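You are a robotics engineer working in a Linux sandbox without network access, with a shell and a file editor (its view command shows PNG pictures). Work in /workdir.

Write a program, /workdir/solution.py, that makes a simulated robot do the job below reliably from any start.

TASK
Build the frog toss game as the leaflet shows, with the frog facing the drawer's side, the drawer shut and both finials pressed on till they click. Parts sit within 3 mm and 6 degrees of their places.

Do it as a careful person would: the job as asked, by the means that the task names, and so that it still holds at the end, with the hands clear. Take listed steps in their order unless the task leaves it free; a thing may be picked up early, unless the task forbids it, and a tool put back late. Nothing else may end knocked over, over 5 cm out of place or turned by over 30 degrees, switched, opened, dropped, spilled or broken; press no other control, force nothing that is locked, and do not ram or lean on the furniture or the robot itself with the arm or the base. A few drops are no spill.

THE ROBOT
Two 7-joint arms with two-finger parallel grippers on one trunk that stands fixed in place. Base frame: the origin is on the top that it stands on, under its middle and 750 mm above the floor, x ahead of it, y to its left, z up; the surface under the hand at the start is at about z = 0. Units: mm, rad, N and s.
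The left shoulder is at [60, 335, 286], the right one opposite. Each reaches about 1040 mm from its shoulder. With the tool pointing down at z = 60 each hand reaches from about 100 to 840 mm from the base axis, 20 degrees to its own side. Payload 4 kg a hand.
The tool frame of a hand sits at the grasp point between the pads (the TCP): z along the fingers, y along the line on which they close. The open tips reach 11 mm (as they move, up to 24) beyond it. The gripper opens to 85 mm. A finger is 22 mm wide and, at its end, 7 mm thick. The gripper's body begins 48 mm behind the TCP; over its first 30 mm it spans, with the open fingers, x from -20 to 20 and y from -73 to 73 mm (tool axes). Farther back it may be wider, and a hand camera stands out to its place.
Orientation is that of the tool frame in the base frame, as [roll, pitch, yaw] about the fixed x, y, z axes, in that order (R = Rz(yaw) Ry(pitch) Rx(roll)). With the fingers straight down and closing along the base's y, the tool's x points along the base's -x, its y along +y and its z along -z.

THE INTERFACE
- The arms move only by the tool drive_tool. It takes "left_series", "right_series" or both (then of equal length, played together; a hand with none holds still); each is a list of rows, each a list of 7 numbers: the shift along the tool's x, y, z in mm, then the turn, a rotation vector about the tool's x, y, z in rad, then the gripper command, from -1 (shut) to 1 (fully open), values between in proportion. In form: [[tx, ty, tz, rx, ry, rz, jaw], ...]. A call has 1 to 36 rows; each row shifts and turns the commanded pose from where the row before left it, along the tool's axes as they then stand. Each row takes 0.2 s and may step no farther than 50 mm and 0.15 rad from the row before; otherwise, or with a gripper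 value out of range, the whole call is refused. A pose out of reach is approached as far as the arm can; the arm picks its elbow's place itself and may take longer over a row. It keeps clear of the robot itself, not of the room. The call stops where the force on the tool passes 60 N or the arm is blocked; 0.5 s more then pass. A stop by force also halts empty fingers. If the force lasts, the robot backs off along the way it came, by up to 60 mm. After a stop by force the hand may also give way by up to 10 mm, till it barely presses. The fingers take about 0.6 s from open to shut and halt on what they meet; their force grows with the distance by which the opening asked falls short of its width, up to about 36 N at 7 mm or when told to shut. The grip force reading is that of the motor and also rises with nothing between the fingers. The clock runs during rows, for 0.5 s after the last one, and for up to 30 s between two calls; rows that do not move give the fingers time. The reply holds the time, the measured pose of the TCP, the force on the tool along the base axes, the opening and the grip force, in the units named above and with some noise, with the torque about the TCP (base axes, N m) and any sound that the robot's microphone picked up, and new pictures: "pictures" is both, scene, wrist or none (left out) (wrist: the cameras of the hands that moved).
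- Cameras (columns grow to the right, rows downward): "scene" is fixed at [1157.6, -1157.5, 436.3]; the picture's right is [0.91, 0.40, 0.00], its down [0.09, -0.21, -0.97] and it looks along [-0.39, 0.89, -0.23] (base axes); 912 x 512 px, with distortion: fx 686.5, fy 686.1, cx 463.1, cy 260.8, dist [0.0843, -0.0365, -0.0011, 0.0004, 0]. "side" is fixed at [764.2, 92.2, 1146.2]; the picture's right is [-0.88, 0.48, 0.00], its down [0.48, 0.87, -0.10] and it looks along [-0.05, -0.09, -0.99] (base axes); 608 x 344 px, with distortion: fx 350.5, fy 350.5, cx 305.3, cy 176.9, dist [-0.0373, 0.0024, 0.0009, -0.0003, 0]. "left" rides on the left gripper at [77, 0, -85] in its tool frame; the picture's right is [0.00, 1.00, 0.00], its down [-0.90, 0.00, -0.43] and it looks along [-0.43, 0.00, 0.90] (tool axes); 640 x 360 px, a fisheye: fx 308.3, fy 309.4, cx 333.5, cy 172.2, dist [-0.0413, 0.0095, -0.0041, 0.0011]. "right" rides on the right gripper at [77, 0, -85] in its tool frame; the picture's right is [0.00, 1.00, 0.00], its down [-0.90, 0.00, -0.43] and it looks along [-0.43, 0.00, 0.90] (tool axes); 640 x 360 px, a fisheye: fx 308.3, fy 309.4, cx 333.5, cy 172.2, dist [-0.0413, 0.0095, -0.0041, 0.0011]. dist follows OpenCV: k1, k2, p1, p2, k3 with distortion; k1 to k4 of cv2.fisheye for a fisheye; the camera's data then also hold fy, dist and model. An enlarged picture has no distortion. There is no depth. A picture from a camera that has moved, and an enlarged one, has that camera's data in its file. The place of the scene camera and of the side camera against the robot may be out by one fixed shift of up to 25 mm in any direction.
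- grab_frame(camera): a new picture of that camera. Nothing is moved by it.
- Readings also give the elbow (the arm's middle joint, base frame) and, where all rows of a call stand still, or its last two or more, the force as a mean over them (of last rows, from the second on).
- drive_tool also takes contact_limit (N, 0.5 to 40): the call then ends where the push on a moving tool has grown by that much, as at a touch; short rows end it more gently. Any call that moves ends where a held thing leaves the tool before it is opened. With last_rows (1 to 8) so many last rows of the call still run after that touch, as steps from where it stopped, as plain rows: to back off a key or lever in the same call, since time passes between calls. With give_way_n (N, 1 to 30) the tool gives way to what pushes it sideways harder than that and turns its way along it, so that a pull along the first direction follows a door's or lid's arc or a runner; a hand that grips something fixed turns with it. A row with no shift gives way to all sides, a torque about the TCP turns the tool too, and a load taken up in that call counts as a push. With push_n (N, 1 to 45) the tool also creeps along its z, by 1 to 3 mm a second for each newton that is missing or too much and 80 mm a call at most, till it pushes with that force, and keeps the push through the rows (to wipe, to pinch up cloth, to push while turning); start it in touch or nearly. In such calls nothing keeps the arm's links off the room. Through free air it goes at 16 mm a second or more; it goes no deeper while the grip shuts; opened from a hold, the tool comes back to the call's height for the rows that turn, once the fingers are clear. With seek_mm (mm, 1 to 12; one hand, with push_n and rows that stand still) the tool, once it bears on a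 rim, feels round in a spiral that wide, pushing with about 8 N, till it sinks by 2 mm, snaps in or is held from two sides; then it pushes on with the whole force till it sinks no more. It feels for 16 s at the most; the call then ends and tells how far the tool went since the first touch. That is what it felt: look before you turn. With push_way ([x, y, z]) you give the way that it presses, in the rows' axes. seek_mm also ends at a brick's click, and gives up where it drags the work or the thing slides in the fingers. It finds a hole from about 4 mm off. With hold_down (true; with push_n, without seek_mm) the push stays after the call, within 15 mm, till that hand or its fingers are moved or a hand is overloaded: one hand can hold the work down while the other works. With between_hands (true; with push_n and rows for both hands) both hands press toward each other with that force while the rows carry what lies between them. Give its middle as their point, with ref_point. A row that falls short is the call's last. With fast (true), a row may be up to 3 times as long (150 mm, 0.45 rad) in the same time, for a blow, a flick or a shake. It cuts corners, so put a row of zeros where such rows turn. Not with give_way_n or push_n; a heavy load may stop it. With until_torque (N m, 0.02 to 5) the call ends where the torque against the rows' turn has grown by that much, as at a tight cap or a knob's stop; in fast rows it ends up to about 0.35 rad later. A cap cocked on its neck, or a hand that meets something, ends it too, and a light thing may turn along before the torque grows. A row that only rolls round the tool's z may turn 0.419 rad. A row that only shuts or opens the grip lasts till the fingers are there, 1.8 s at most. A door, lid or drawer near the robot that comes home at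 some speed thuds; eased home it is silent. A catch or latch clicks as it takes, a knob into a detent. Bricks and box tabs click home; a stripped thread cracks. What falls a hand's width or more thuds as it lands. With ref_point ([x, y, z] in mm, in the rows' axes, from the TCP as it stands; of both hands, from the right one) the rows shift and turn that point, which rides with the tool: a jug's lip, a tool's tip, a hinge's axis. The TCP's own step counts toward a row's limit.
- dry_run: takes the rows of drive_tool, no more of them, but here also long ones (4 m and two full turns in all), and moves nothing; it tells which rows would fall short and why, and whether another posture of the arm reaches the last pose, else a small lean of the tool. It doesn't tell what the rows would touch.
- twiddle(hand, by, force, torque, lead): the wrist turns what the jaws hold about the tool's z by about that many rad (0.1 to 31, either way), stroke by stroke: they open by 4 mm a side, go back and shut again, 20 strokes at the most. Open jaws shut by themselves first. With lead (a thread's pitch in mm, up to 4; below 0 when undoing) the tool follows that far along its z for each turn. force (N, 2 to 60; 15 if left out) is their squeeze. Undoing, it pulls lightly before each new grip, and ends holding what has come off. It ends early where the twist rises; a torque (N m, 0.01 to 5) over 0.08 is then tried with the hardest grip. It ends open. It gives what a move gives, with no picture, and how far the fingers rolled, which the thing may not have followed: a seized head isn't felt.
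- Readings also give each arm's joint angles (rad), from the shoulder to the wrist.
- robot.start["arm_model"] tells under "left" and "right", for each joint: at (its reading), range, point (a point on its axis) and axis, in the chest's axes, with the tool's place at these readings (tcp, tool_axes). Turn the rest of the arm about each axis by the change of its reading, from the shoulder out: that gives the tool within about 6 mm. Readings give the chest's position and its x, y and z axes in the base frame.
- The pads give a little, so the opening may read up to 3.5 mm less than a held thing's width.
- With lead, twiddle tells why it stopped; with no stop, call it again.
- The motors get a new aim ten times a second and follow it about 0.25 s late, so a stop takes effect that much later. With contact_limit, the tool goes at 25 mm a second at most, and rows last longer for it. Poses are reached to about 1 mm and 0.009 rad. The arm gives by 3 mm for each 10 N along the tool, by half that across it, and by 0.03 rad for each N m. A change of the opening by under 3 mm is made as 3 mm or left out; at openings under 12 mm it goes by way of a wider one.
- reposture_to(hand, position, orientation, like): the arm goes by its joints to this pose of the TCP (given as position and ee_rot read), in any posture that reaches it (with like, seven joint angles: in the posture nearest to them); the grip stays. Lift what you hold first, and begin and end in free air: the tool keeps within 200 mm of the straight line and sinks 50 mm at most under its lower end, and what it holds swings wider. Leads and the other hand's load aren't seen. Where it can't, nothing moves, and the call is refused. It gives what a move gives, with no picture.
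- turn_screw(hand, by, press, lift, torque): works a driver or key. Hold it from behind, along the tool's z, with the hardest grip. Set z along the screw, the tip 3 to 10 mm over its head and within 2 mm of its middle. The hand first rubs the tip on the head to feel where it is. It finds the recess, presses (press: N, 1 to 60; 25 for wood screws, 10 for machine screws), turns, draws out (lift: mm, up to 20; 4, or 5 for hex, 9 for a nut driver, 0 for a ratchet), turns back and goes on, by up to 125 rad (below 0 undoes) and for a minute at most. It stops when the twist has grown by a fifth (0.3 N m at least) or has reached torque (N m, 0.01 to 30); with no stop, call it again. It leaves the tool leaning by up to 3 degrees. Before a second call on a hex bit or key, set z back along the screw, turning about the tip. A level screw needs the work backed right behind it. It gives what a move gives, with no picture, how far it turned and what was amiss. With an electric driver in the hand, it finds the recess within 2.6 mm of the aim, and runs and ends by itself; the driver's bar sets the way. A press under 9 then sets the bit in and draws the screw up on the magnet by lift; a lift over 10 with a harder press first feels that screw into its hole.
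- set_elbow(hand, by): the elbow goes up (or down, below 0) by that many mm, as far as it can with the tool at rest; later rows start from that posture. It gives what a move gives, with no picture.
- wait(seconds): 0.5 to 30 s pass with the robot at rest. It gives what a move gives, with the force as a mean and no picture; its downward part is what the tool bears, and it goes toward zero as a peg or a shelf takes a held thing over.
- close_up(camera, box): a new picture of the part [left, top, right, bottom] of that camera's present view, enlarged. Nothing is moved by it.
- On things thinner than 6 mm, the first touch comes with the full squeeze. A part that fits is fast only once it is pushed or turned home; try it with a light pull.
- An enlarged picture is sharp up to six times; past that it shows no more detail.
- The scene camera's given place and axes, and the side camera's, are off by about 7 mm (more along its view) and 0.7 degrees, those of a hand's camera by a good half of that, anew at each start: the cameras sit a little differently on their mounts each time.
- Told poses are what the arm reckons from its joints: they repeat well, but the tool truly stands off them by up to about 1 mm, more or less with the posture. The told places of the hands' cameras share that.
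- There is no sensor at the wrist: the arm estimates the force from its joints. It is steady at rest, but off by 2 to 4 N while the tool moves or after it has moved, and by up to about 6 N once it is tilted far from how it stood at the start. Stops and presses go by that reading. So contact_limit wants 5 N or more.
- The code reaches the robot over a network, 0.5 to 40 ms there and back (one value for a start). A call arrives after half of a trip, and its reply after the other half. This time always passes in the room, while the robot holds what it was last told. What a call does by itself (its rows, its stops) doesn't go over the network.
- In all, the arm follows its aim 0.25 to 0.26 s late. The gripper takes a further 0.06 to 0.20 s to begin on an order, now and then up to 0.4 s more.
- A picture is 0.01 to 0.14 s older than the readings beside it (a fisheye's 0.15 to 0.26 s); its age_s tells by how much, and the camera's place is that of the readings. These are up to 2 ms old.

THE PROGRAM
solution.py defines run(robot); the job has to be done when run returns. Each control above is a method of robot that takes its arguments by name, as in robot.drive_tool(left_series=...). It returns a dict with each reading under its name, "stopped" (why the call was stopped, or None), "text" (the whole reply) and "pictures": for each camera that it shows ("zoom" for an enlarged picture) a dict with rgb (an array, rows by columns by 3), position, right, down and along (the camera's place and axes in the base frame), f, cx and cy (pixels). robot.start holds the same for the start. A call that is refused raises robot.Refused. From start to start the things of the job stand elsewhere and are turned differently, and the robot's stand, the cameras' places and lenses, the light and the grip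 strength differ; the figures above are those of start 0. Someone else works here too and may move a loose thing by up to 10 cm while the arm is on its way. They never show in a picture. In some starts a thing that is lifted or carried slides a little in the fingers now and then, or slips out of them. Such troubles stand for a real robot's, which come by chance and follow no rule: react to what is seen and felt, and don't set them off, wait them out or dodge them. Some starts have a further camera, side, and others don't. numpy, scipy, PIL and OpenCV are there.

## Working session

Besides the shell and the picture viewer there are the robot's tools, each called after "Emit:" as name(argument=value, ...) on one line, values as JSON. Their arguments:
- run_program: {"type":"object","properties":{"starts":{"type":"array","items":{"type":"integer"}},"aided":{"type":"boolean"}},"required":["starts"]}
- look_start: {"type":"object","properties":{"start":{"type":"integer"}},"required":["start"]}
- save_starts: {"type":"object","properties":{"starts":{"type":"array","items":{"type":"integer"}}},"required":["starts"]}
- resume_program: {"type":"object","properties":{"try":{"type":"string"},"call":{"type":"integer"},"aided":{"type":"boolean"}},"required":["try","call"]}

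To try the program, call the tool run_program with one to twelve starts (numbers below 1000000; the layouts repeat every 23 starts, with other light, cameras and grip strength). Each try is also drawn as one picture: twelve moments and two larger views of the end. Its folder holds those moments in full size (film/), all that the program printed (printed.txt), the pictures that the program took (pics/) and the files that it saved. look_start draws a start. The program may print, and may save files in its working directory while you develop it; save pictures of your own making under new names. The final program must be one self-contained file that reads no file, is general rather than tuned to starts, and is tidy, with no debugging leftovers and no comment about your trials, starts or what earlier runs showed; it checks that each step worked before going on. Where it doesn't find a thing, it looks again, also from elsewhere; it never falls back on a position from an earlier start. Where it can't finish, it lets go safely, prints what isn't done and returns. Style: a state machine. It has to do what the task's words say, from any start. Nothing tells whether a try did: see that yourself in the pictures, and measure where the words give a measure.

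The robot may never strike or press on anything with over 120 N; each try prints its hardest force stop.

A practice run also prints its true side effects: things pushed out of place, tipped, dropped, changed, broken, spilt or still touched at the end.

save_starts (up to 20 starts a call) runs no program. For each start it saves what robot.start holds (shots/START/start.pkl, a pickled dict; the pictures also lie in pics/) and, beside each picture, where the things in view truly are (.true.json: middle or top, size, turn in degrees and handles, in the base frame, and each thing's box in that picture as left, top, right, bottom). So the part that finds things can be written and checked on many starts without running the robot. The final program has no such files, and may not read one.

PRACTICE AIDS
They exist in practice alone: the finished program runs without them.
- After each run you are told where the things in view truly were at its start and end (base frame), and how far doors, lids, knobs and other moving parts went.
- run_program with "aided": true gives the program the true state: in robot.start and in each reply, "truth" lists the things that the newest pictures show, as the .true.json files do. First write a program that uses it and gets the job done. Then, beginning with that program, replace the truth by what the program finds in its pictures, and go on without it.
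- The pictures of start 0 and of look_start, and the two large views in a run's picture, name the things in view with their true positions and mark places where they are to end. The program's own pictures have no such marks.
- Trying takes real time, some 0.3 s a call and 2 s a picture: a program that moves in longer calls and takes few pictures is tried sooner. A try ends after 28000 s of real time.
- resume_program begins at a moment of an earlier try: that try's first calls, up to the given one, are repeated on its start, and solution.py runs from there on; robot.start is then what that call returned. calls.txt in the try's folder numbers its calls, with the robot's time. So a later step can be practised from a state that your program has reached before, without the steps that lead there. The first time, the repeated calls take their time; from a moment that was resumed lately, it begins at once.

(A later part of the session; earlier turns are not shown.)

Emit:
run_program(starts=[512,513,514,515,516,517,518,519,520,521,522,523])

```text
start 512: the program ran to its end; ended at 1066 s after 727 calls; force stops 0; side effects: none; picture: runs/043_start512/film.png
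truly, at the start (base frame, mm): frog game cabinet middle [554.0, 12.0, 48.0], turned 16.0 degrees; short post middle [475.0, 319.0, 38.0], turned 120.0 degrees; short post middle [549.0, 243.0, 38.0], turned 156.0 degrees; tall post middle [599.0, 209.0, 77.0], turned 91.0 degrees; tall post middle [664.0, 210.0, 77.0], turned 91.0 degrees; back board middle [572.0, 404.0, 61.0], turned -179.0 degrees; front rail middle [572.0, 362.0, 23.0], turned -179.0 degrees; side fence middle [608.0, 320.0, 58.0], turned -179.0 degrees; side fence middle [608.0, 278.0, 58.0], turned -179.0 degrees; brass bridge middle [696.0, -417.0, 22.0], turned -152.0 degrees; brass bridge middle [713.0, -306.0, 31.0], turned -58.0 degrees; brass frog middle [767.0, -219.0, 30.0], turned 33.0 degrees; paddle wheel middle [614.0, -276.0, 30.0], turned 90.0 degrees; token drawer middle [504.0, -305.0, 30.0], turned 90.0 degrees; finial middle [503.0, -484.0, 13.0], turned -162.0 degrees; finial middle [706.0, -358.0, 20.0], turned 11.0 degrees
truly, at the end (base frame, mm): frog game cabinet middle [471.0, 21.0, 48.0], turned 0.0 degrees; short post middle [355.0, -61.0, 83.0], turned 0.0 degrees; short post middle [587.0, -59.0, 83.0], turned 90.0 degrees; tall post middle [354.0, 101.0, 120.0], turned -90.0 degrees; tall post middle [587.0, 103.0, 120.0], turned -180.0 degrees; back board middle [471.0, 102.0, 121.0], turned 0.0 degrees; front rail middle [471.0, -60.0, 83.0], turned -179.0 degrees; side fence middle [355.0, 19.0, 118.0], turned 91.0 degrees; side fence middle [587.0, 22.0, 118.0], turned 90.0 degrees; brass bridge middle [536.0, -15.0, 82.0], turned -180.0 degrees; brass bridge middle [407.0, -15.0, 82.0], turned 0.0 degrees; brass frog middle [471.0, 54.0, 88.0], turned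 1.0 degrees; paddle wheel middle [472.0, -19.0, 88.0], turned -180.0 degrees; token drawer middle [472.0, -15.0, 32.0], turned 0.0 degrees; finial middle [587.0, 103.0, 190.0], turned 169.0 degrees; finial middle [354.0, 101.0, 190.0], turned -31.0 degrees
side fence: the side fence didn't go in
finial: the right arm was stopped on its way: stopped in row 10 (right hand): the held thing left the tool; the commanded pose is now the measured one
finial: the finial slipped out of the fingers
The game is built.

start 513: the program ran to its end; ended at 910 s after 613 calls; force stops 0; side effects: none; picture: runs/043_start513/film.png
truly, at the start (base frame, mm): frog game cabinet middle [539.0, 14.0, 48.0], turned -22.0 degrees; short post middle [446.0, 375.0, 38.0], turned -24.0 degrees; short post middle [671.0, 435.0, 30.0], turned 166.0 degrees; tall post middle [601.0, 214.0, 77.0], turned 87.0 degrees; tall post middle [666.0, 210.0, 77.0], turned 87.0 degrees; back board middle [586.0, 410.0, 61.0], turned 177.0 degrees; front rail middle [584.0, 368.0, 23.0], turned 177.0 degrees; side fence middle [617.0, 324.0, 58.0], turned 177.0 degrees; side fence middle [615.0, 282.0, 58.0], turned 177.0 degrees; brass bridge middle [674.0, -377.0, 31.0], turned 79.0 degrees; brass bridge middle [731.0, -325.0, 23.0], turned -105.0 degrees; brass frog middle [708.0, -188.0, 38.0], turned -27.0 degrees; paddle wheel middle [604.0, -245.0, 30.0], turned 89.0 degrees; token drawer middle [493.0, -273.0, 30.0], turned 89.0 degrees; finial middle [563.0, -428.0, 12.0], turned -2.0 degrees; finial middle [603.0, -325.0, 20.0], turned 89.0 degrees
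truly, at the end (base frame, mm): frog game cabinet middle [471.0, 31.0, 48.0], turned -10.0 degrees; short post middle [570.0, -69.0, 83.0], turned 80.0 degrees; short post middle [342.0, -28.0, 83.0], turned -10.0 degrees; tall post middle [371.0, 131.0, 120.0], turned -100.0 degrees; tall post middle [600.0, 90.0, 120.0], turned 170.0 degrees; back board middle [485.0, 111.0, 121.0], turned -10.0 degrees; front rail middle [456.0, -48.0, 83.0], turned 170.0 degrees; side fence middle [585.0, 10.0, 118.0], turned 79.0 degrees; side fence middle [357.0, 51.0, 118.0], turned 80.0 degrees; brass bridge middle [527.0, -16.0, 82.0], turned 170.0 degrees; brass bridge middle [401.0, 7.0, 82.0], turned -10.0 degrees; brass frog middle [477.0, 63.0, 88.0], turned -10.0 degrees; paddle wheel middle [464.0, -9.0, 88.0], turned -11.0 degrees; token drawer middle [464.0, -4.0, 32.0], turned -10.0 degrees; finial middle [600.0, 90.0, 190.0], turned 56.0 degrees; finial middle [371.0, 131.0, 190.0], turned -99.0 degrees
The game is built.

start 514: the program ran to its end; ended at 1000 s after 646 calls; force stops 0; side effects: none; picture: runs/043_start514/film.png
truly, at the start (base frame, mm): frog game cabinet middle [606.0, -8.0, 48.0], turned -26.0 degrees; short post middle [483.0, 198.0, 38.0], turned 154.0 degrees; short post middle [563.0, 232.0, 38.0], turned 120.0 degrees; tall post middle [656.0, 236.0, 77.0], turned 99.0 degrees; tall post middle [721.0, 246.0, 77.0], turned 99.0 degrees; back board middle [601.0, 425.0, 61.0], turned -171.0 degrees; front rail middle [608.0, 383.0, 23.0], turned -171.0 degrees; side fence middle [649.0, 347.0, 58.0], turned -171.0 degrees; side fence middle [655.0, 306.0, 58.0], turned -171.0 degrees; brass bridge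 middle [629.0, -413.0, 31.0], turned 80.0 degrees; brass bridge middle [635.0, -330.0, 31.0], turned -80.0 degrees; brass frog middle [729.0, -226.0, 28.0], turned 58.0 degrees; paddle wheel middle [587.0, -273.0, 30.0], turned 89.0 degrees; token drawer middle [477.0, -302.0, 30.0], turned 89.0 degrees; finial middle [738.0, -398.0, 12.0], turned -149.0 degrees; finial middle [736.0, -347.0, 13.0], turned 33.0 degrees
truly, at the end (base frame, mm): frog game cabinet middle [470.0, 40.0, 48.0], turned 10.0 degrees; short post middle [599.0, -19.0, 83.0], turned 101.0 degrees; short post middle [371.0, -60.0, 83.0], turned 10.0 degrees; tall post middle [570.0, 141.0, 120.0], turned -170.0 degrees; tall post middle [342.0, 100.0, 120.0], turned -80.0 degrees; back board middle [456.0, 121.0, 121.0], turned 10.0 degrees; front rail middle [485.0, -39.0, 83.0], turned -170.0 degrees; side fence middle [584.0, 61.0, 118.0], turned 100.0 degrees; side fence middle [357.0, 20.0, 118.0], turned 100.0 degrees; brass bridge middle [540.0, 16.0, 82.0], turned -170.0 degrees; brass bridge middle [414.0, -6.0, 82.0], turned 10.0 degrees; brass frog middle [465.0, 73.0, 88.0], turned 10.0 degrees; paddle wheel middle [477.0, 1.0, 88.0], turned -170.0 degrees; token drawer middle [477.0, 6.0, 32.0], turned 10.0 degrees; finial middle [570.0, 141.0, 190.0], turned -70.0 degrees; finial middle [342.0, 100.0, 190.0], turned -148.0 degrees
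The game is built.

start 515: the program ran to its end; ended at 1136 s after 745 calls; force stops 0; side effects: none; picture: runs/043_start515/film.png
truly, at the start (base frame, mm): frog game cabinet middle [599.0, 51.0, 48.0], turned -13.0 degrees; short post middle [467.0, 207.0, 30.0], turned 115.0 degrees; short post middle [540.0, 357.0, 38.0], turned -156.0 degrees; tall post middle [633.0, 284.0, 77.0], turned 80.0 degrees; tall post middle [697.0, 273.0, 77.0], turned 80.0 degrees; back board middle [641.0, 480.0, 61.0], turned 170.0 degrees; front rail middle [634.0, 439.0, 23.0], turned 170.0 degrees; side fence middle [662.0, 391.0, 58.0], turned 170.0 degrees; side fence middle [655.0, 350.0, 58.0], turned 170.0 degrees; brass bridge middle [740.0, -351.0, 27.0], turned 127.0 degrees; brass bridge middle [705.0, -312.0, 21.0], turned 7.0 degrees; brass frog middle [757.0, -171.0, 30.0], turned 149.0 degrees; paddle wheel middle [614.0, -225.0, 30.0], turned 90.0 degrees; token drawer middle [504.0, -255.0, 30.0], turned 90.0 degrees; finial middle [581.0, -111.0, 15.0], turned 133.0 degrees; finial middle [615.0, -305.0, 20.0], turned 90.0 degrees
truly, at the end (base frame, mm): frog game cabinet middle [480.0, 70.0, 48.0], turned 0.0 degrees; short post middle [364.0, -11.0, 83.0], turned 0.0 degrees; short post middle [596.0, -12.0, 83.0], turned 90.0 degrees; tall post middle [364.0, 151.0, 120.0], turned -90.0 degrees; tall post middle [597.0, 151.0, 120.0], turned 180.0 degrees; back board middle [480.0, 152.0, 121.0], turned 0.0 degrees; front rail middle [480.0, -11.0, 83.0], turned 180.0 degrees; side fence middle [596.0, 69.0, 118.0], turned 90.0 degrees; side fence middle [365.0, 70.0, 118.0], turned 90.0 degrees; brass bridge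 middle [416.0, 34.0, 82.0], turned 179.0 degrees; brass bridge middle [544.0, 34.0, 82.0], turned 179.0 degrees; brass frog middle [480.0, 103.0, 88.0], turned 0.0 degrees; paddle wheel middle [480.0, 30.0, 88.0], turned 180.0 degrees; token drawer middle [480.0, 34.0, 32.0], turned 0.0 degrees; finial middle [597.0, 151.0, 190.0], turned 49.0 degrees; finial middle [364.0, 151.0, 190.0], turned -101.0 degrees
The game is built.

start 516: the program ran to its end; ended at 1048 s after 673 calls; force stops 0; side effects: none; picture: runs/043_start516/film.png
truly, at the start (base frame, mm): frog game cabinet middle [460.0, -47.0, 48.0], turned -165.0 degrees; short post middle [420.0, 246.0, 38.0], turned 12.0 degrees; short post middle [468.0, 294.0, 38.0], turned -147.0 degrees; tall post middle [574.0, 177.0, 77.0], turned 93.0 degrees; tall post middle [639.0, 180.0, 77.0], turned 93.0 degrees; back board middle [539.0, 370.0, 61.0], turned -177.0 degrees; front rail middle [541.0, 328.0, 23.0], turned -177.0 degrees; side fence middle [579.0, 288.0, 58.0], turned -177.0 degrees; side fence middle [581.0, 246.0, 58.0], turned -177.0 degrees; brass bridge middle [641.0, -433.0, 31.0], turned 119.0 degrees; brass bridge middle [664.0, -319.0, 31.0], turned -121.0 degrees; brass frog middle [605.0, -240.0, 38.0], turned 96.0 degrees; paddle wheel middle [555.0, -326.0, 30.0], turned 86.0 degrees; token drawer middle [385.0, -391.0, 30.0], turned -13.0 degrees; finial middle [592.0, -451.0, 20.0], turned -17.0 degrees; finial middle [550.0, -405.0, 20.0], turned 86.0 degrees
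truly, at the end (base frame, mm): frog game cabinet middle [440.0, -8.0, 48.0], turned -10.0 degrees; short post middle [312.0, -67.0, 83.0], turned -10.0 degrees; short post middle [540.0, -108.0, 83.0], turned 80.0 degrees; tall post middle [569.0, 52.0, 120.0], turned 170.0 degrees; tall post middle [341.0, 92.0, 120.0], turned -100.0 degrees; back board middle [455.0, 72.0, 121.0], turned -10.0 degrees; front rail middle [426.0, -87.0, 83.0], turned 170.0 degrees; side fence middle [326.0, 13.0, 118.0], turned 80.0 degrees; side fence middle [555.0, -28.0, 118.0], turned 80.0 degrees; brass bridge middle [371.0, -32.0, 82.0], turned 170.0 degrees; brass bridge middle [497.0, -55.0, 82.0], turned 170.0 degrees; brass frog middle [446.0, 24.0, 88.0], turned -9.0 degrees; paddle wheel middle [434.0, -48.0, 88.0], turned -10.0 degrees; token drawer middle [434.0, -43.0, 32.0], turned -10.0 degrees; finial middle [569.0, 52.0, 190.0], turned 120.0 degrees; finial middle [341.0, 92.0, 190.0], turned -104.0 degrees
drawer: the cabinet isn't where it was
The game is built.

start 517: the program ran to its end; ended at 872 s after 619 calls; force stops 0; side effects: none; picture: runs/043_start517/film.png
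truly, at the start (base frame, mm): frog game cabinet middle [536.0, -17.0, 48.0], turned 86.0 degrees; short post middle [465.0, 320.0, 38.0], turned -90.0 degrees; short post middle [615.0, 172.0, 30.0], turned -37.0 degrees; tall post middle [640.0, 221.0, 77.0], turned 93.0 degrees; tall post middle [705.0, 224.0, 77.0], turned 93.0 degrees; back board middle [606.0, 415.0, 61.0], turned -177.0 degrees; front rail middle [608.0, 373.0, 23.0], turned -177.0 degrees; side fence middle [645.0, 332.0, 58.0], turned -177.0 degrees; side fence middle [647.0, 290.0, 58.0], turned -177.0 degrees; brass bridge middle [740.0, -376.0, 27.0], turned -121.0 degrees; brass bridge middle [745.0, -284.0, 27.0], turned -38.0 degrees; brass frog middle [743.0, -184.0, 29.0], turned 91.0 degrees; paddle wheel middle [614.0, -275.0, 30.0], turned 90.0 degrees; token drawer middle [504.0, -305.0, 30.0], turned 90.0 degrees; finial middle [594.0, -448.0, 12.0], turned -39.0 degrees; finial middle [673.0, -268.0, 20.0], turned 103.0 degrees
truly, at the end (base frame, mm): frog game cabinet middle [492.0, 7.0, 48.0], turned 89.0 degrees; short post middle [572.0, -110.0, 83.0], turned 89.0 degrees; short post middle [575.0, 122.0, 83.0], turned 179.0 degrees; tall post middle [413.0, 124.0, 120.0], turned -91.0 degrees; tall post middle [410.0, -108.0, 120.0], turned 0.0 degrees; back board middle [411.0, 8.0, 121.0], turned 89.0 degrees; front rail middle [574.0, 6.0, 83.0], turned 89.0 degrees; side fence middle [492.0, -108.0, 118.0], turned 179.0 degrees; side fence middle [494.0, 124.0, 118.0], turned 179.0 degrees; brass bridge middle [528.0, -57.0, 82.0], turned -90.0 degrees; brass bridge middle [529.0, 71.0, 82.0], turned 90.0 degrees; brass frog middle [459.0, 8.0, 88.0], turned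 89.0 degrees; paddle wheel middle [532.0, 7.0, 88.0], turned 90.0 degrees; token drawer middle [528.0, 7.0, 32.0], turned 89.0 degrees; finial middle [413.0, 124.0, 190.0], turned 6.0 degrees; finial middle [410.0, -108.0, 190.0], turned -132.0 degrees
drawer: the cabinet didn't get to its place: stopped in row 8 (left hand): the held thing left the tool; the commanded pose is now the measured one
drawer: the cabinet slipped out of the fingers
short post: the short post didn't go in
short post: the short post didn't go in
The game is built.

start 518: the program ran to its end; ended at 1019 s after 660 calls; force stops 0; side effects: none; picture: runs/043_start518/film.png
truly, at the start (base frame, mm): frog game cabinet middle [422.0, 62.0, 48.0], turned 2.0 degrees; short post middle [397.0, 234.0, 19.0], turned -113.0 degrees; short post middle [592.0, 165.0, 30.0], turned -115.0 degrees; tall post middle [585.0, 210.0, 77.0], turned 90.0 degrees; tall post middle [650.0, 210.0, 77.0], turned 90.0 degrees; back board middle [560.0, 405.0, 61.0], turned 180.0 degrees; front rail middle [560.0, 363.0, 23.0], turned 180.0 degrees; side fence middle [595.0, 321.0, 58.0], turned 180.0 degrees; side fence middle [595.0, 279.0, 58.0], turned 180.0 degrees; brass bridge middle [529.0, -180.0, 31.0], turned -7.0 degrees; brass bridge middle [681.0, -343.0, 27.0], turned 130.0 degrees; brass frog middle [705.0, -212.0, 30.0], turned -123.0 degrees; paddle wheel middle [565.0, -279.0, 30.0], turned 88.0 degrees; token drawer middle [455.0, -305.0, 30.0], turned 88.0 degrees; finial middle [585.0, -453.0, 12.0], turned 4.0 degrees; finial middle [564.0, -359.0, 20.0], turned 88.0 degrees
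truly, at the end (base frame, mm): frog game cabinet middle [419.0, 19.0, 48.0], turned -10.0 degrees; short post middle [519.0, -80.0, 83.0], turned 80.0 degrees; short post middle [291.0, -41.0, 83.0], turned -10.0 degrees; tall post middle [548.0, 79.0, 120.0], turned 170.0 degrees; tall post middle [319.0, 119.0, 120.0], turned -100.0 degrees; back board middle [434.0, 99.0, 121.0], turned -10.0 degrees; front rail middle [405.0, -61.0, 83.0], turned 170.0 degrees; side fence middle [533.0, -1.0, 118.0], turned 80.0 degrees; side fence middle [305.0, 39.0, 118.0], turned 80.0 degrees; brass bridge middle [350.0, -5.0, 82.0], turned -10.0 degrees; brass bridge middle [477.0, -27.0, 82.0], turned 169.0 degrees; brass frog middle [426.0, 52.0, 88.0], turned -10.0 degrees; paddle wheel middle [413.0, -20.0, 88.0], turned -10.0 degrees; token drawer middle [414.0, -16.0, 32.0], turned -10.0 degrees; finial middle [548.0, 79.0, 190.0], turned 109.0 degrees; finial middle [319.0, 119.0, 190.0], turned -112.0 degrees
The game is built.

start 519: the program ran to its end; ended at 975 s after 663 calls; force stops 0; side effects: none; picture: runs/043_start519/film.png
truly, at the start (base frame, mm): frog game cabinet middle [443.0, 41.0, 48.0], turned -169.0 degrees; short post middle [452.0, 321.0, 38.0], turned -44.0 degrees; short post middle [484.0, 272.0, 38.0], turned -89.0 degrees; tall post middle [575.0, 252.0, 77.0], turned 93.0 degrees; tall post middle [640.0, 255.0, 77.0], turned 93.0 degrees; back board middle [541.0, 446.0, 61.0], turned -177.0 degrees; front rail middle [543.0, 404.0, 23.0], turned -177.0 degrees; side fence middle [580.0, 364.0, 58.0], turned -177.0 degrees; side fence middle [582.0, 322.0, 58.0], turned -177.0 degrees; brass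 bridge middle [633.0, -365.0, 27.0], turned 134.0 degrees; brass bridge middle [644.0, -203.0, 31.0], turned 157.0 degrees; brass frog middle [691.0, -143.0, 29.0], turned 177.0 degrees; paddle wheel middle [564.0, -213.0, 30.0], turned 92.0 degrees; token drawer middle [455.0, -247.0, 30.0], turned 92.0 degrees; finial middle [605.0, -312.0, 20.0], turned -11.0 degrees; finial middle [590.0, -148.0, 20.0], turned -4.0 degrees
truly, at the end (base frame, mm): frog game cabinet middle [451.0, 38.0, 48.0], turned -10.0 degrees; short post middle [552.0, -61.0, 83.0], turned 80.0 degrees; short post middle [323.0, -22.0, 83.0], turned -10.0 degrees; tall post middle [579.0, 98.0, 120.0], turned 170.0 degrees; tall post middle [351.0, 137.0, 120.0], turned -99.0 degrees; back board middle [465.0, 118.0, 121.0], turned -10.0 degrees; front rail middle [438.0, -41.0, 83.0], turned 170.0 degrees; side fence middle [566.0, 19.0, 118.0], turned 80.0 degrees; side fence middle [337.0, 57.0, 118.0], turned 80.0 degrees; brass bridge middle [508.0, -8.0, 82.0], turned 170.0 degrees; brass bridge middle [382.0, 13.0, 82.0], turned 170.0 degrees; brass frog middle [457.0, 70.0, 88.0], turned -9.0 degrees; paddle wheel middle [445.0, -2.0, 88.0], turned -10.0 degrees; token drawer middle [446.0, 3.0, 32.0], turned -10.0 degrees; finial middle [579.0, 98.0, 190.0], turned -1.0 degrees; finial middle [351.0, 137.0, 190.0], turned 33.0 degrees
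drawer: the cabinet isn't where it was
The game is built.

start 520: the program ran to its end; ended at 890 s after 611 calls; force stops 0; side effects: none; picture: runs/043_start520/film.png
truly, at the start (base frame, mm): frog game cabinet middle [597.0, -8.0, 48.0], turned 79.0 degrees; short post middle [437.0, 343.0, 38.0], turned 174.0 degrees; short post middle [521.0, 299.0, 38.0], turned -148.0 degrees; tall post middle [591.0, 241.0, 77.0], turned 70.0 degrees; tall post middle [652.0, 219.0, 77.0], turned 70.0 degrees; back board middle [633.0, 433.0, 61.0], turned 160.0 degrees; front rail middle [619.0, 393.0, 23.0], turned 160.0 degrees; side fence middle [638.0, 342.0, 58.0], turned 160.0 degrees; side fence middle [623.0, 302.0, 58.0], turned 160.0 degrees; brass bridge middle [726.0, -444.0, 23.0], turned -121.0 degrees; brass bridge middle [627.0, -335.0, 31.0], turned 159.0 degrees; brass frog middle [714.0, -302.0, 37.0], turned -8.0 degrees; paddle wheel middle [605.0, -280.0, 30.0], turned 87.0 degrees; token drawer middle [494.0, -304.0, 30.0], turned 87.0 degrees; finial middle [625.0, -418.0, 20.0], turned 8.0 degrees; finial middle [714.0, -215.0, 20.0], turned -22.0 degrees
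truly, at the end (base frame, mm): frog game cabinet middle [471.0, 31.0, 48.0], turned -10.0 degrees; short post middle [343.0, -29.0, 83.0], turned -10.0 degrees; short post middle [571.0, -69.0, 83.0], turned 82.0 degrees; tall post middle [600.0, 91.0, 120.0], turned 170.0 degrees; tall post middle [371.0, 131.0, 120.0], turned -100.0 degrees; back board middle [486.0, 111.0, 121.0], turned -10.0 degrees; front rail middle [457.0, -49.0, 83.0], turned 170.0 degrees; side fence middle [585.0, 11.0, 118.0], turned 80.0 degrees; side fence middle [357.0, 51.0, 118.0], turned 80.0 degrees; brass bridge middle [528.0, -15.0, 82.0], turned 170.0 degrees; brass bridge middle [402.0, 7.0, 82.0], turned 170.0 degrees; brass frog middle [477.0, 64.0, 88.0], turned -10.0 degrees; paddle wheel middle [465.0, -8.0, 88.0], turned -10.0 degrees; token drawer middle [464.0, -4.0, 32.0], turned -10.0 degrees; finial middle [371.0, 131.0, 190.0], turned 53.0 degrees; finial middle [600.0, 91.0, 190.0], turned 23.0 degrees
side fence: the side fence didn't go in
The game is built.

start 521: the program ran to its end; ended at 1026 s after 688 calls; force stops 0; side effects: none; picture: runs/043_start521/film.png
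truly, at the start (base frame, mm): frog game cabinet middle [431.0, -54.0, 48.0], turned 15.0 degrees; short post middle [213.0, 125.0, 38.0], turned -135.0 degrees; short post middle [305.0, 171.0, 38.0], turned 88.0 degrees; tall post middle [373.0, 192.0, 77.0], turned 133.0 degrees; tall post middle [420.0, 236.0, 77.0], turned 133.0 degrees; back board middle [222.0, 318.0, 61.0], turned -137.0 degrees; front rail middle [250.0, 287.0, 23.0], turned -137.0 degrees; side fence middle [305.0, 280.0, 58.0], turned -137.0 degrees; side fence middle [333.0, 249.0, 58.0], turned -137.0 degrees; brass bridge middle [605.0, -133.0, 27.0], turned 76.0 degrees; brass bridge middle [795.0, -96.0, 27.0], turned 77.0 degrees; brass frog middle [718.0, -92.0, 40.0], turned 136.0 degrees; paddle wheel middle [706.0, -176.0, 30.0], turned 136.0 degrees; token drawer middle [640.0, -328.0, 30.0], turned 142.0 degrees; finial middle [846.0, -160.0, 20.0], turned 79.0 degrees; finial middle [763.0, -217.0, 20.0], turned -116.0 degrees
truly, at the end (base frame, mm): frog game cabinet middle [408.0, -89.0, 48.0], turned 140.0 degrees; short post middle [550.0, -100.0, 83.0], turned 140.0 degrees; short post middle [370.0, 47.0, 83.0], turned -129.0 degrees; tall post middle [446.0, -225.0, 120.0], turned 50.0 degrees; tall post middle [267.0, -78.0, 120.0], turned -40.0 degrees; back board middle [357.0, -151.0, 121.0], turned 140.0 degrees; front rail middle [461.0, -27.0, 83.0], turned 141.0 degrees; side fence middle [319.0, -15.0, 118.0], turned -129.0 degrees; side fence middle [498.0, -162.0, 118.0], turned -130.0 degrees; brass bridge middle [481.0, -102.0, 82.0], turned -40.0 degrees; brass bridge middle [382.0, -20.0, 82.0], turned -39.0 degrees; brass frog middle [386.0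, -114.0, 88.0], turned 140.0 degrees; paddle wheel middle [433.0, -57.0, 88.0], turned 140.0 degrees; token drawer middle [430.0, -61.0, 32.0], turned 140.0 degrees; finial middle [446.0, -225.0, 190.0], turned -21.0 degrees; finial middle [267.0, -78.0, 190.0], turned -94.0 degrees
finial: the right arm was stopped on its way: stopped in row 14 (right hand): the held thing left the tool; the commanded pose is now the measured one
finial: the finial slipped out of the fingers
The game is built.

start 522: the program ran to its end; ended at 831 s after 552 calls; force stops 0; side effects: none; picture: runs/043_start522/film.png
truly, at the start (base frame, mm): frog game cabinet middle [429.0, -40.0, 48.0], turned 79.0 degrees; short post middle [386.0, 305.0, 38.0], turned -38.0 degrees; short post middle [479.0, 195.0, 40.0], turned 81.0 degrees; tall post middle [544.0, 186.0, 77.0], turned 81.0 degrees; tall post middle [608.0, 176.0, 77.0], turned 81.0 degrees; back board middle [549.0, 382.0, 61.0], turned 171.0 degrees; front rail middle [542.0, 341.0, 23.0], turned 171.0 degrees; side fence middle [570.0, 294.0, 58.0], turned 171.0 degrees; side fence middle [564.0, 252.0, 58.0], turned 171.0 degrees; brass bridge middle [655.0, -494.0, 27.0], turned 108.0 degrees; brass bridge middle [594.0, -402.0, 31.0], turned -91.0 degrees; brass frog middle [610.0, -227.0, 36.0], turned -137.0 degrees; paddle wheel middle [562.0, -321.0, 30.0], turned 90.0 degrees; token drawer middle [424.0, -364.0, 30.0], turned 90.0 degrees; finial middle [562.0, -456.0, 20.0], turned 90.0 degrees; finial middle [691.0, -325.0, 12.0], turned 114.0 degrees
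truly, at the end (base frame, mm): frog game cabinet middle [428.0, -40.0, 48.0], turned 79.0 degrees; short post middle [529.0, 59.0, 83.0], turned 169.0 degrees; short post middle [486.0, -168.0, 83.0], turned 79.0 degrees; tall post middle [327.0, -138.0, 120.0], turned -9.0 degrees; tall post middle [369.0, 90.0, 120.0], turned -100.0 degrees; back board middle [348.0, -24.0, 121.0], turned 79.0 degrees; front rail middle [507.0, -54.0, 83.0], turned 79.0 degrees; side fence middle [450.0, 74.0, 118.0], turned 169.0 degrees; side fence middle [407.0, -153.0, 118.0], turned 170.0 degrees; brass bridge middle [475.0, 17.0, 82.0], turned -101.0 degrees; brass bridge middle [452.0, -109.0, 82.0], turned 80.0 degrees; brass frog middle [395.0, -33.0, 88.0], turned 80.0 degrees; paddle wheel middle [467.0, -46.0, 88.0], turned -101.0 degrees; token drawer middle [463.0, -46.0, 32.0], turned 79.0 degrees; finial middle [327.0, -138.0, 190.0], turned -94.0 degrees; finial middle [369.0, 90.0, 190.0], turned 78.0 degrees
The game is built.

start 523: the program ran to its end; ended at 985 s after 656 calls; force stops 0; side effects: none; picture: runs/043_start523/film.png
truly, at the start (base frame, mm): frog game cabinet middle [496.0, 56.0, 48.0], turned -163.0 degrees; short post middle [450.0, 369.0, 38.0], turned 65.0 degrees; short post middle [577.0, 271.0, 23.0], turned 140.0 degrees; tall post middle [593.0, 240.0, 77.0], turned 87.0 degrees; tall post middle [657.0, 236.0, 77.0], turned 87.0 degrees; back board middle [578.0, 436.0, 61.0], turned 177.0 degrees; front rail middle [576.0, 394.0, 23.0], turned 177.0 degrees; side fence middle [608.0, 350.0, 58.0], turned 177.0 degrees; side fence middle [606.0, 308.0, 58.0], turned 177.0 degrees; brass bridge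 middle [631.0, -392.0, 27.0], turned -147.0 degrees; brass bridge middle [627.0, -267.0, 34.0], turned 92.0 degrees; brass frog middle [704.0, -219.0, 30.0], turned -38.0 degrees; paddle wheel middle [561.0, -234.0, 30.0], turned 92.0 degrees; token drawer middle [452.0, -267.0, 30.0], turned 92.0 degrees; finial middle [576.0, -386.0, 20.0], turned -102.0 degrees; finial middle [661.0, -297.0, 20.0], turned 90.0 degrees
truly, at the end (base frame, mm): frog game cabinet middle [449.0, 21.0, 48.0], turned -10.0 degrees; short post middle [321.0, -38.0, 83.0], turned -10.0 degrees; short post middle [549.0, -79.0, 83.0], turned 81.0 degrees; tall post middle [578.0, 81.0, 120.0], turned 170.0 degrees; tall post middle [350.0, 122.0, 120.0], turned -99.0 degrees; back board middle [465.0, 101.0, 121.0], turned -10.0 degrees; front rail middle [435.0, -58.0, 83.0], turned 170.0 degrees; side fence middle [564.0, 1.0, 118.0], turned 79.0 degrees; side fence middle [335.0, 41.0, 118.0], turned 80.0 degrees; brass bridge middle [506.0, -25.0, 82.0], turned 170.0 degrees; brass bridge middle [380.0, -3.0, 82.0], turned -11.0 degrees; brass frog middle [456.0, 53.0, 88.0], turned -10.0 degrees; paddle wheel middle [442.0, -18.0, 88.0], turned -10.0 degrees; token drawer middle [443.0, -14.0, 32.0], turned -10.0 degrees; finial middle [350.0, 122.0, 190.0], turned -124.0 degrees; finial middle [578.0, 81.0, 190.0], turned 65.0 degrees
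The game is built.
```

```bash
cd /workdir && md5sum solution.py view/solution_042.py && python3 -m py_compile solution.py && wc -l solution.py && ls runs | tail -30 && ls runs/043_start521 && grep -n -i -E "truth|open\(|pickle|imwrite|\.save\(|np\.load|json" solution.py | head -20
```

```text
e87a864f4c06c7dfc339dcd948b5cca9  solution.py
e87a864f4c06c7dfc339dcd948b5cca9  view/solution_042.py
2937 solution.py
036_start411
037_start406
038_start406
039_start406
040_start406
041_start406
042_start500
042_start501
042_start502
042_start503
042_start504
042_start505
042_start506
042_start507
042_start508
042_start509
042_start510
042_start511
043_start512
043_start513
043_start514
043_start515
043_start516
043_start517
043_start518
043_start519
043_start520
043_start521
043_start522
043_start523
calls.txt
film
film.png
pics
printed.txt
solution.py
```

View /workdir/runs/043_start521/film.png

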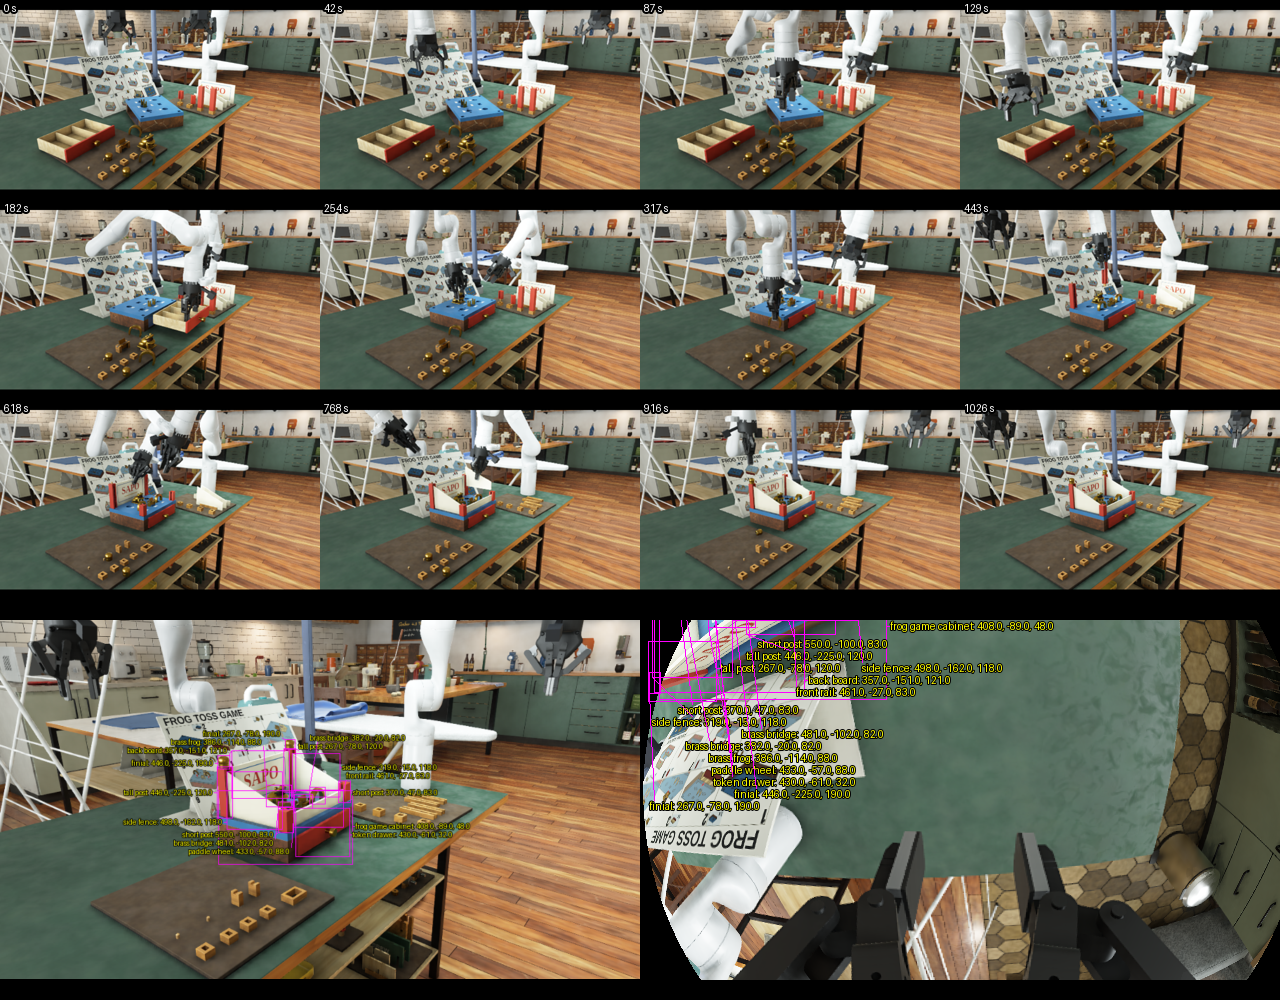

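```bash
cd /workdir && for d in runs/042_* runs/043_*; do echo "== $d $(md5sum < $d/solution.py | cut -c1-8)"; cat $d/printed.txt | cut -c1-170; done
```

```text
== runs/042_start500 e87a864f
The game is built.
== runs/042_start501 e87a864f
short post: the short post didn't go in
short post: the left hand has no clear way
The game is built.
== runs/042_start502 e87a864f
drawer: the cabinet didn't get to its place: stopped in row 19 (left hand): the held thing left the tool; the commanded pose is now the measured one
drawer: the cabinet slipped out of the fingers
bridge: the bridge didn't come up: stopped in row 7 (right hand): the held thing left the tool; the commanded pose is now the measured one
bridge: the bridge slipped out of the fingers
short post: the left arm was stopped on its way: stopped in row 11 (left hand): the held thing left the tool; the commanded pose is now the measured one
short post: the short post slipped out of the fingers
back board: the back board didn't go in
back board: the back board didn't go in
back board: the back board didn't go in
side fence: the left arm was stopped on its way: stopped in row 5 (left hand): the held thing left the tool; the commanded pose is now the measured one
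side fence: the side fence slipped out of the fingers
The game is built.
== runs/042_start503 e87a864f
The game is built.
== runs/042_start504 e87a864f
drawer: the cabinet didn't get to its place: stopped in row 7 (left hand): the held thing left the tool; the commanded pose is now the measured one
drawer: the cabinet slipped out of the fingers
bridge: the bridge didn't go in
side fence: the left arm was stopped on its way: stopped in row 12 (left hand): the held thing left the tool; the commanded pose is now the measured one
side fence: the side fence slipped out of the fingers
The game is built.
== runs/042_start505 e87a864f
drawer: the cabinet didn't get to its place: stopped in row 9 (left hand): the held thing left the tool; the commanded pose is now the measured one
drawer: the cabinet slipped out of the fingers
wheel: the right arm was stopped on its way: stopped in row 5 (right hand): the held thing left the tool; the commanded pose is now the measured one
wheel: the wheel slipped out of the fingers
front rail: the front rail didn't come up: stopped in row 7 (left hand): the held thing left the tool; the commanded pose is now the measured one
front rail: the front rail slipped out of the fingers
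front rail: the left arm was stopped on its way: stopped in row 11 (left hand): the held thing left the tool; the commanded pose is now the measured one
front rail: the front rail slipped out of the fingers
front rail: the other hand can't take the front rail
The game is built.
== runs/042_start506 e87a864f
short post: the short post isn't where it was
The game is built.
== runs/042_start507 e87a864f
The game is built.
== runs/042_start508 e87a864f
bridge: the right arm was stopped on its way: stopped in row 6 (right hand): the held thing left the tool; the commanded pose is now the measured one
bridge: the bridge slipped out of the fingers
The game is built.
== runs/042_start509 e87a864f
finial: the finial didn't go in
finial: the finial didn't go in
The game is built.
== runs/042_start510 e87a864f
The game is built.
== runs/042_start511 e87a864f
The game is built.
== runs/043_start512 e87a864f
side fence: the side fence didn't go in
finial: the right arm was stopped on its way: stopped in row 10 (right hand): the held thing left the tool; the commanded pose is now the measured one
finial: the finial slipped out of the fingers
The game is built.
== runs/043_start513 e87a864f
The game is built.
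== runs/043_start514 e87a864f
The game is built.
== runs/043_start515 e87a864f
The game is built.
== runs/043_start516 e87a864f
drawer: the cabinet isn't where it was
The game is built.
== runs/043_start517 e87a864f
drawer: the cabinet didn't get to its place: stopped in row 8 (left hand): the held thing left the tool; the commanded pose is now the measured one
drawer: the cabinet slipped out of the fingers
short post: the short post didn't go in
short post: the short post didn't go in
The game is built.
== runs/043_start518 e87a864f
The game is built.
== runs/043_start519 e87a864f
drawer: the cabinet isn't where it was
The game is built.
== runs/043_start520 e87a864f
side fence: the side fence didn't go in
The game is built.
== runs/043_start521 e87a864f
finial: the right arm was stopped on its way: stopped in row 14 (right hand): the held thing left the tool; the commanded pose is now the measured one
finial: the finial slipped out of the fingers
The game is built.
== runs/043_start522 e87a864f
The game is built.
== runs/043_start523 e87a864f
The game is built.
```

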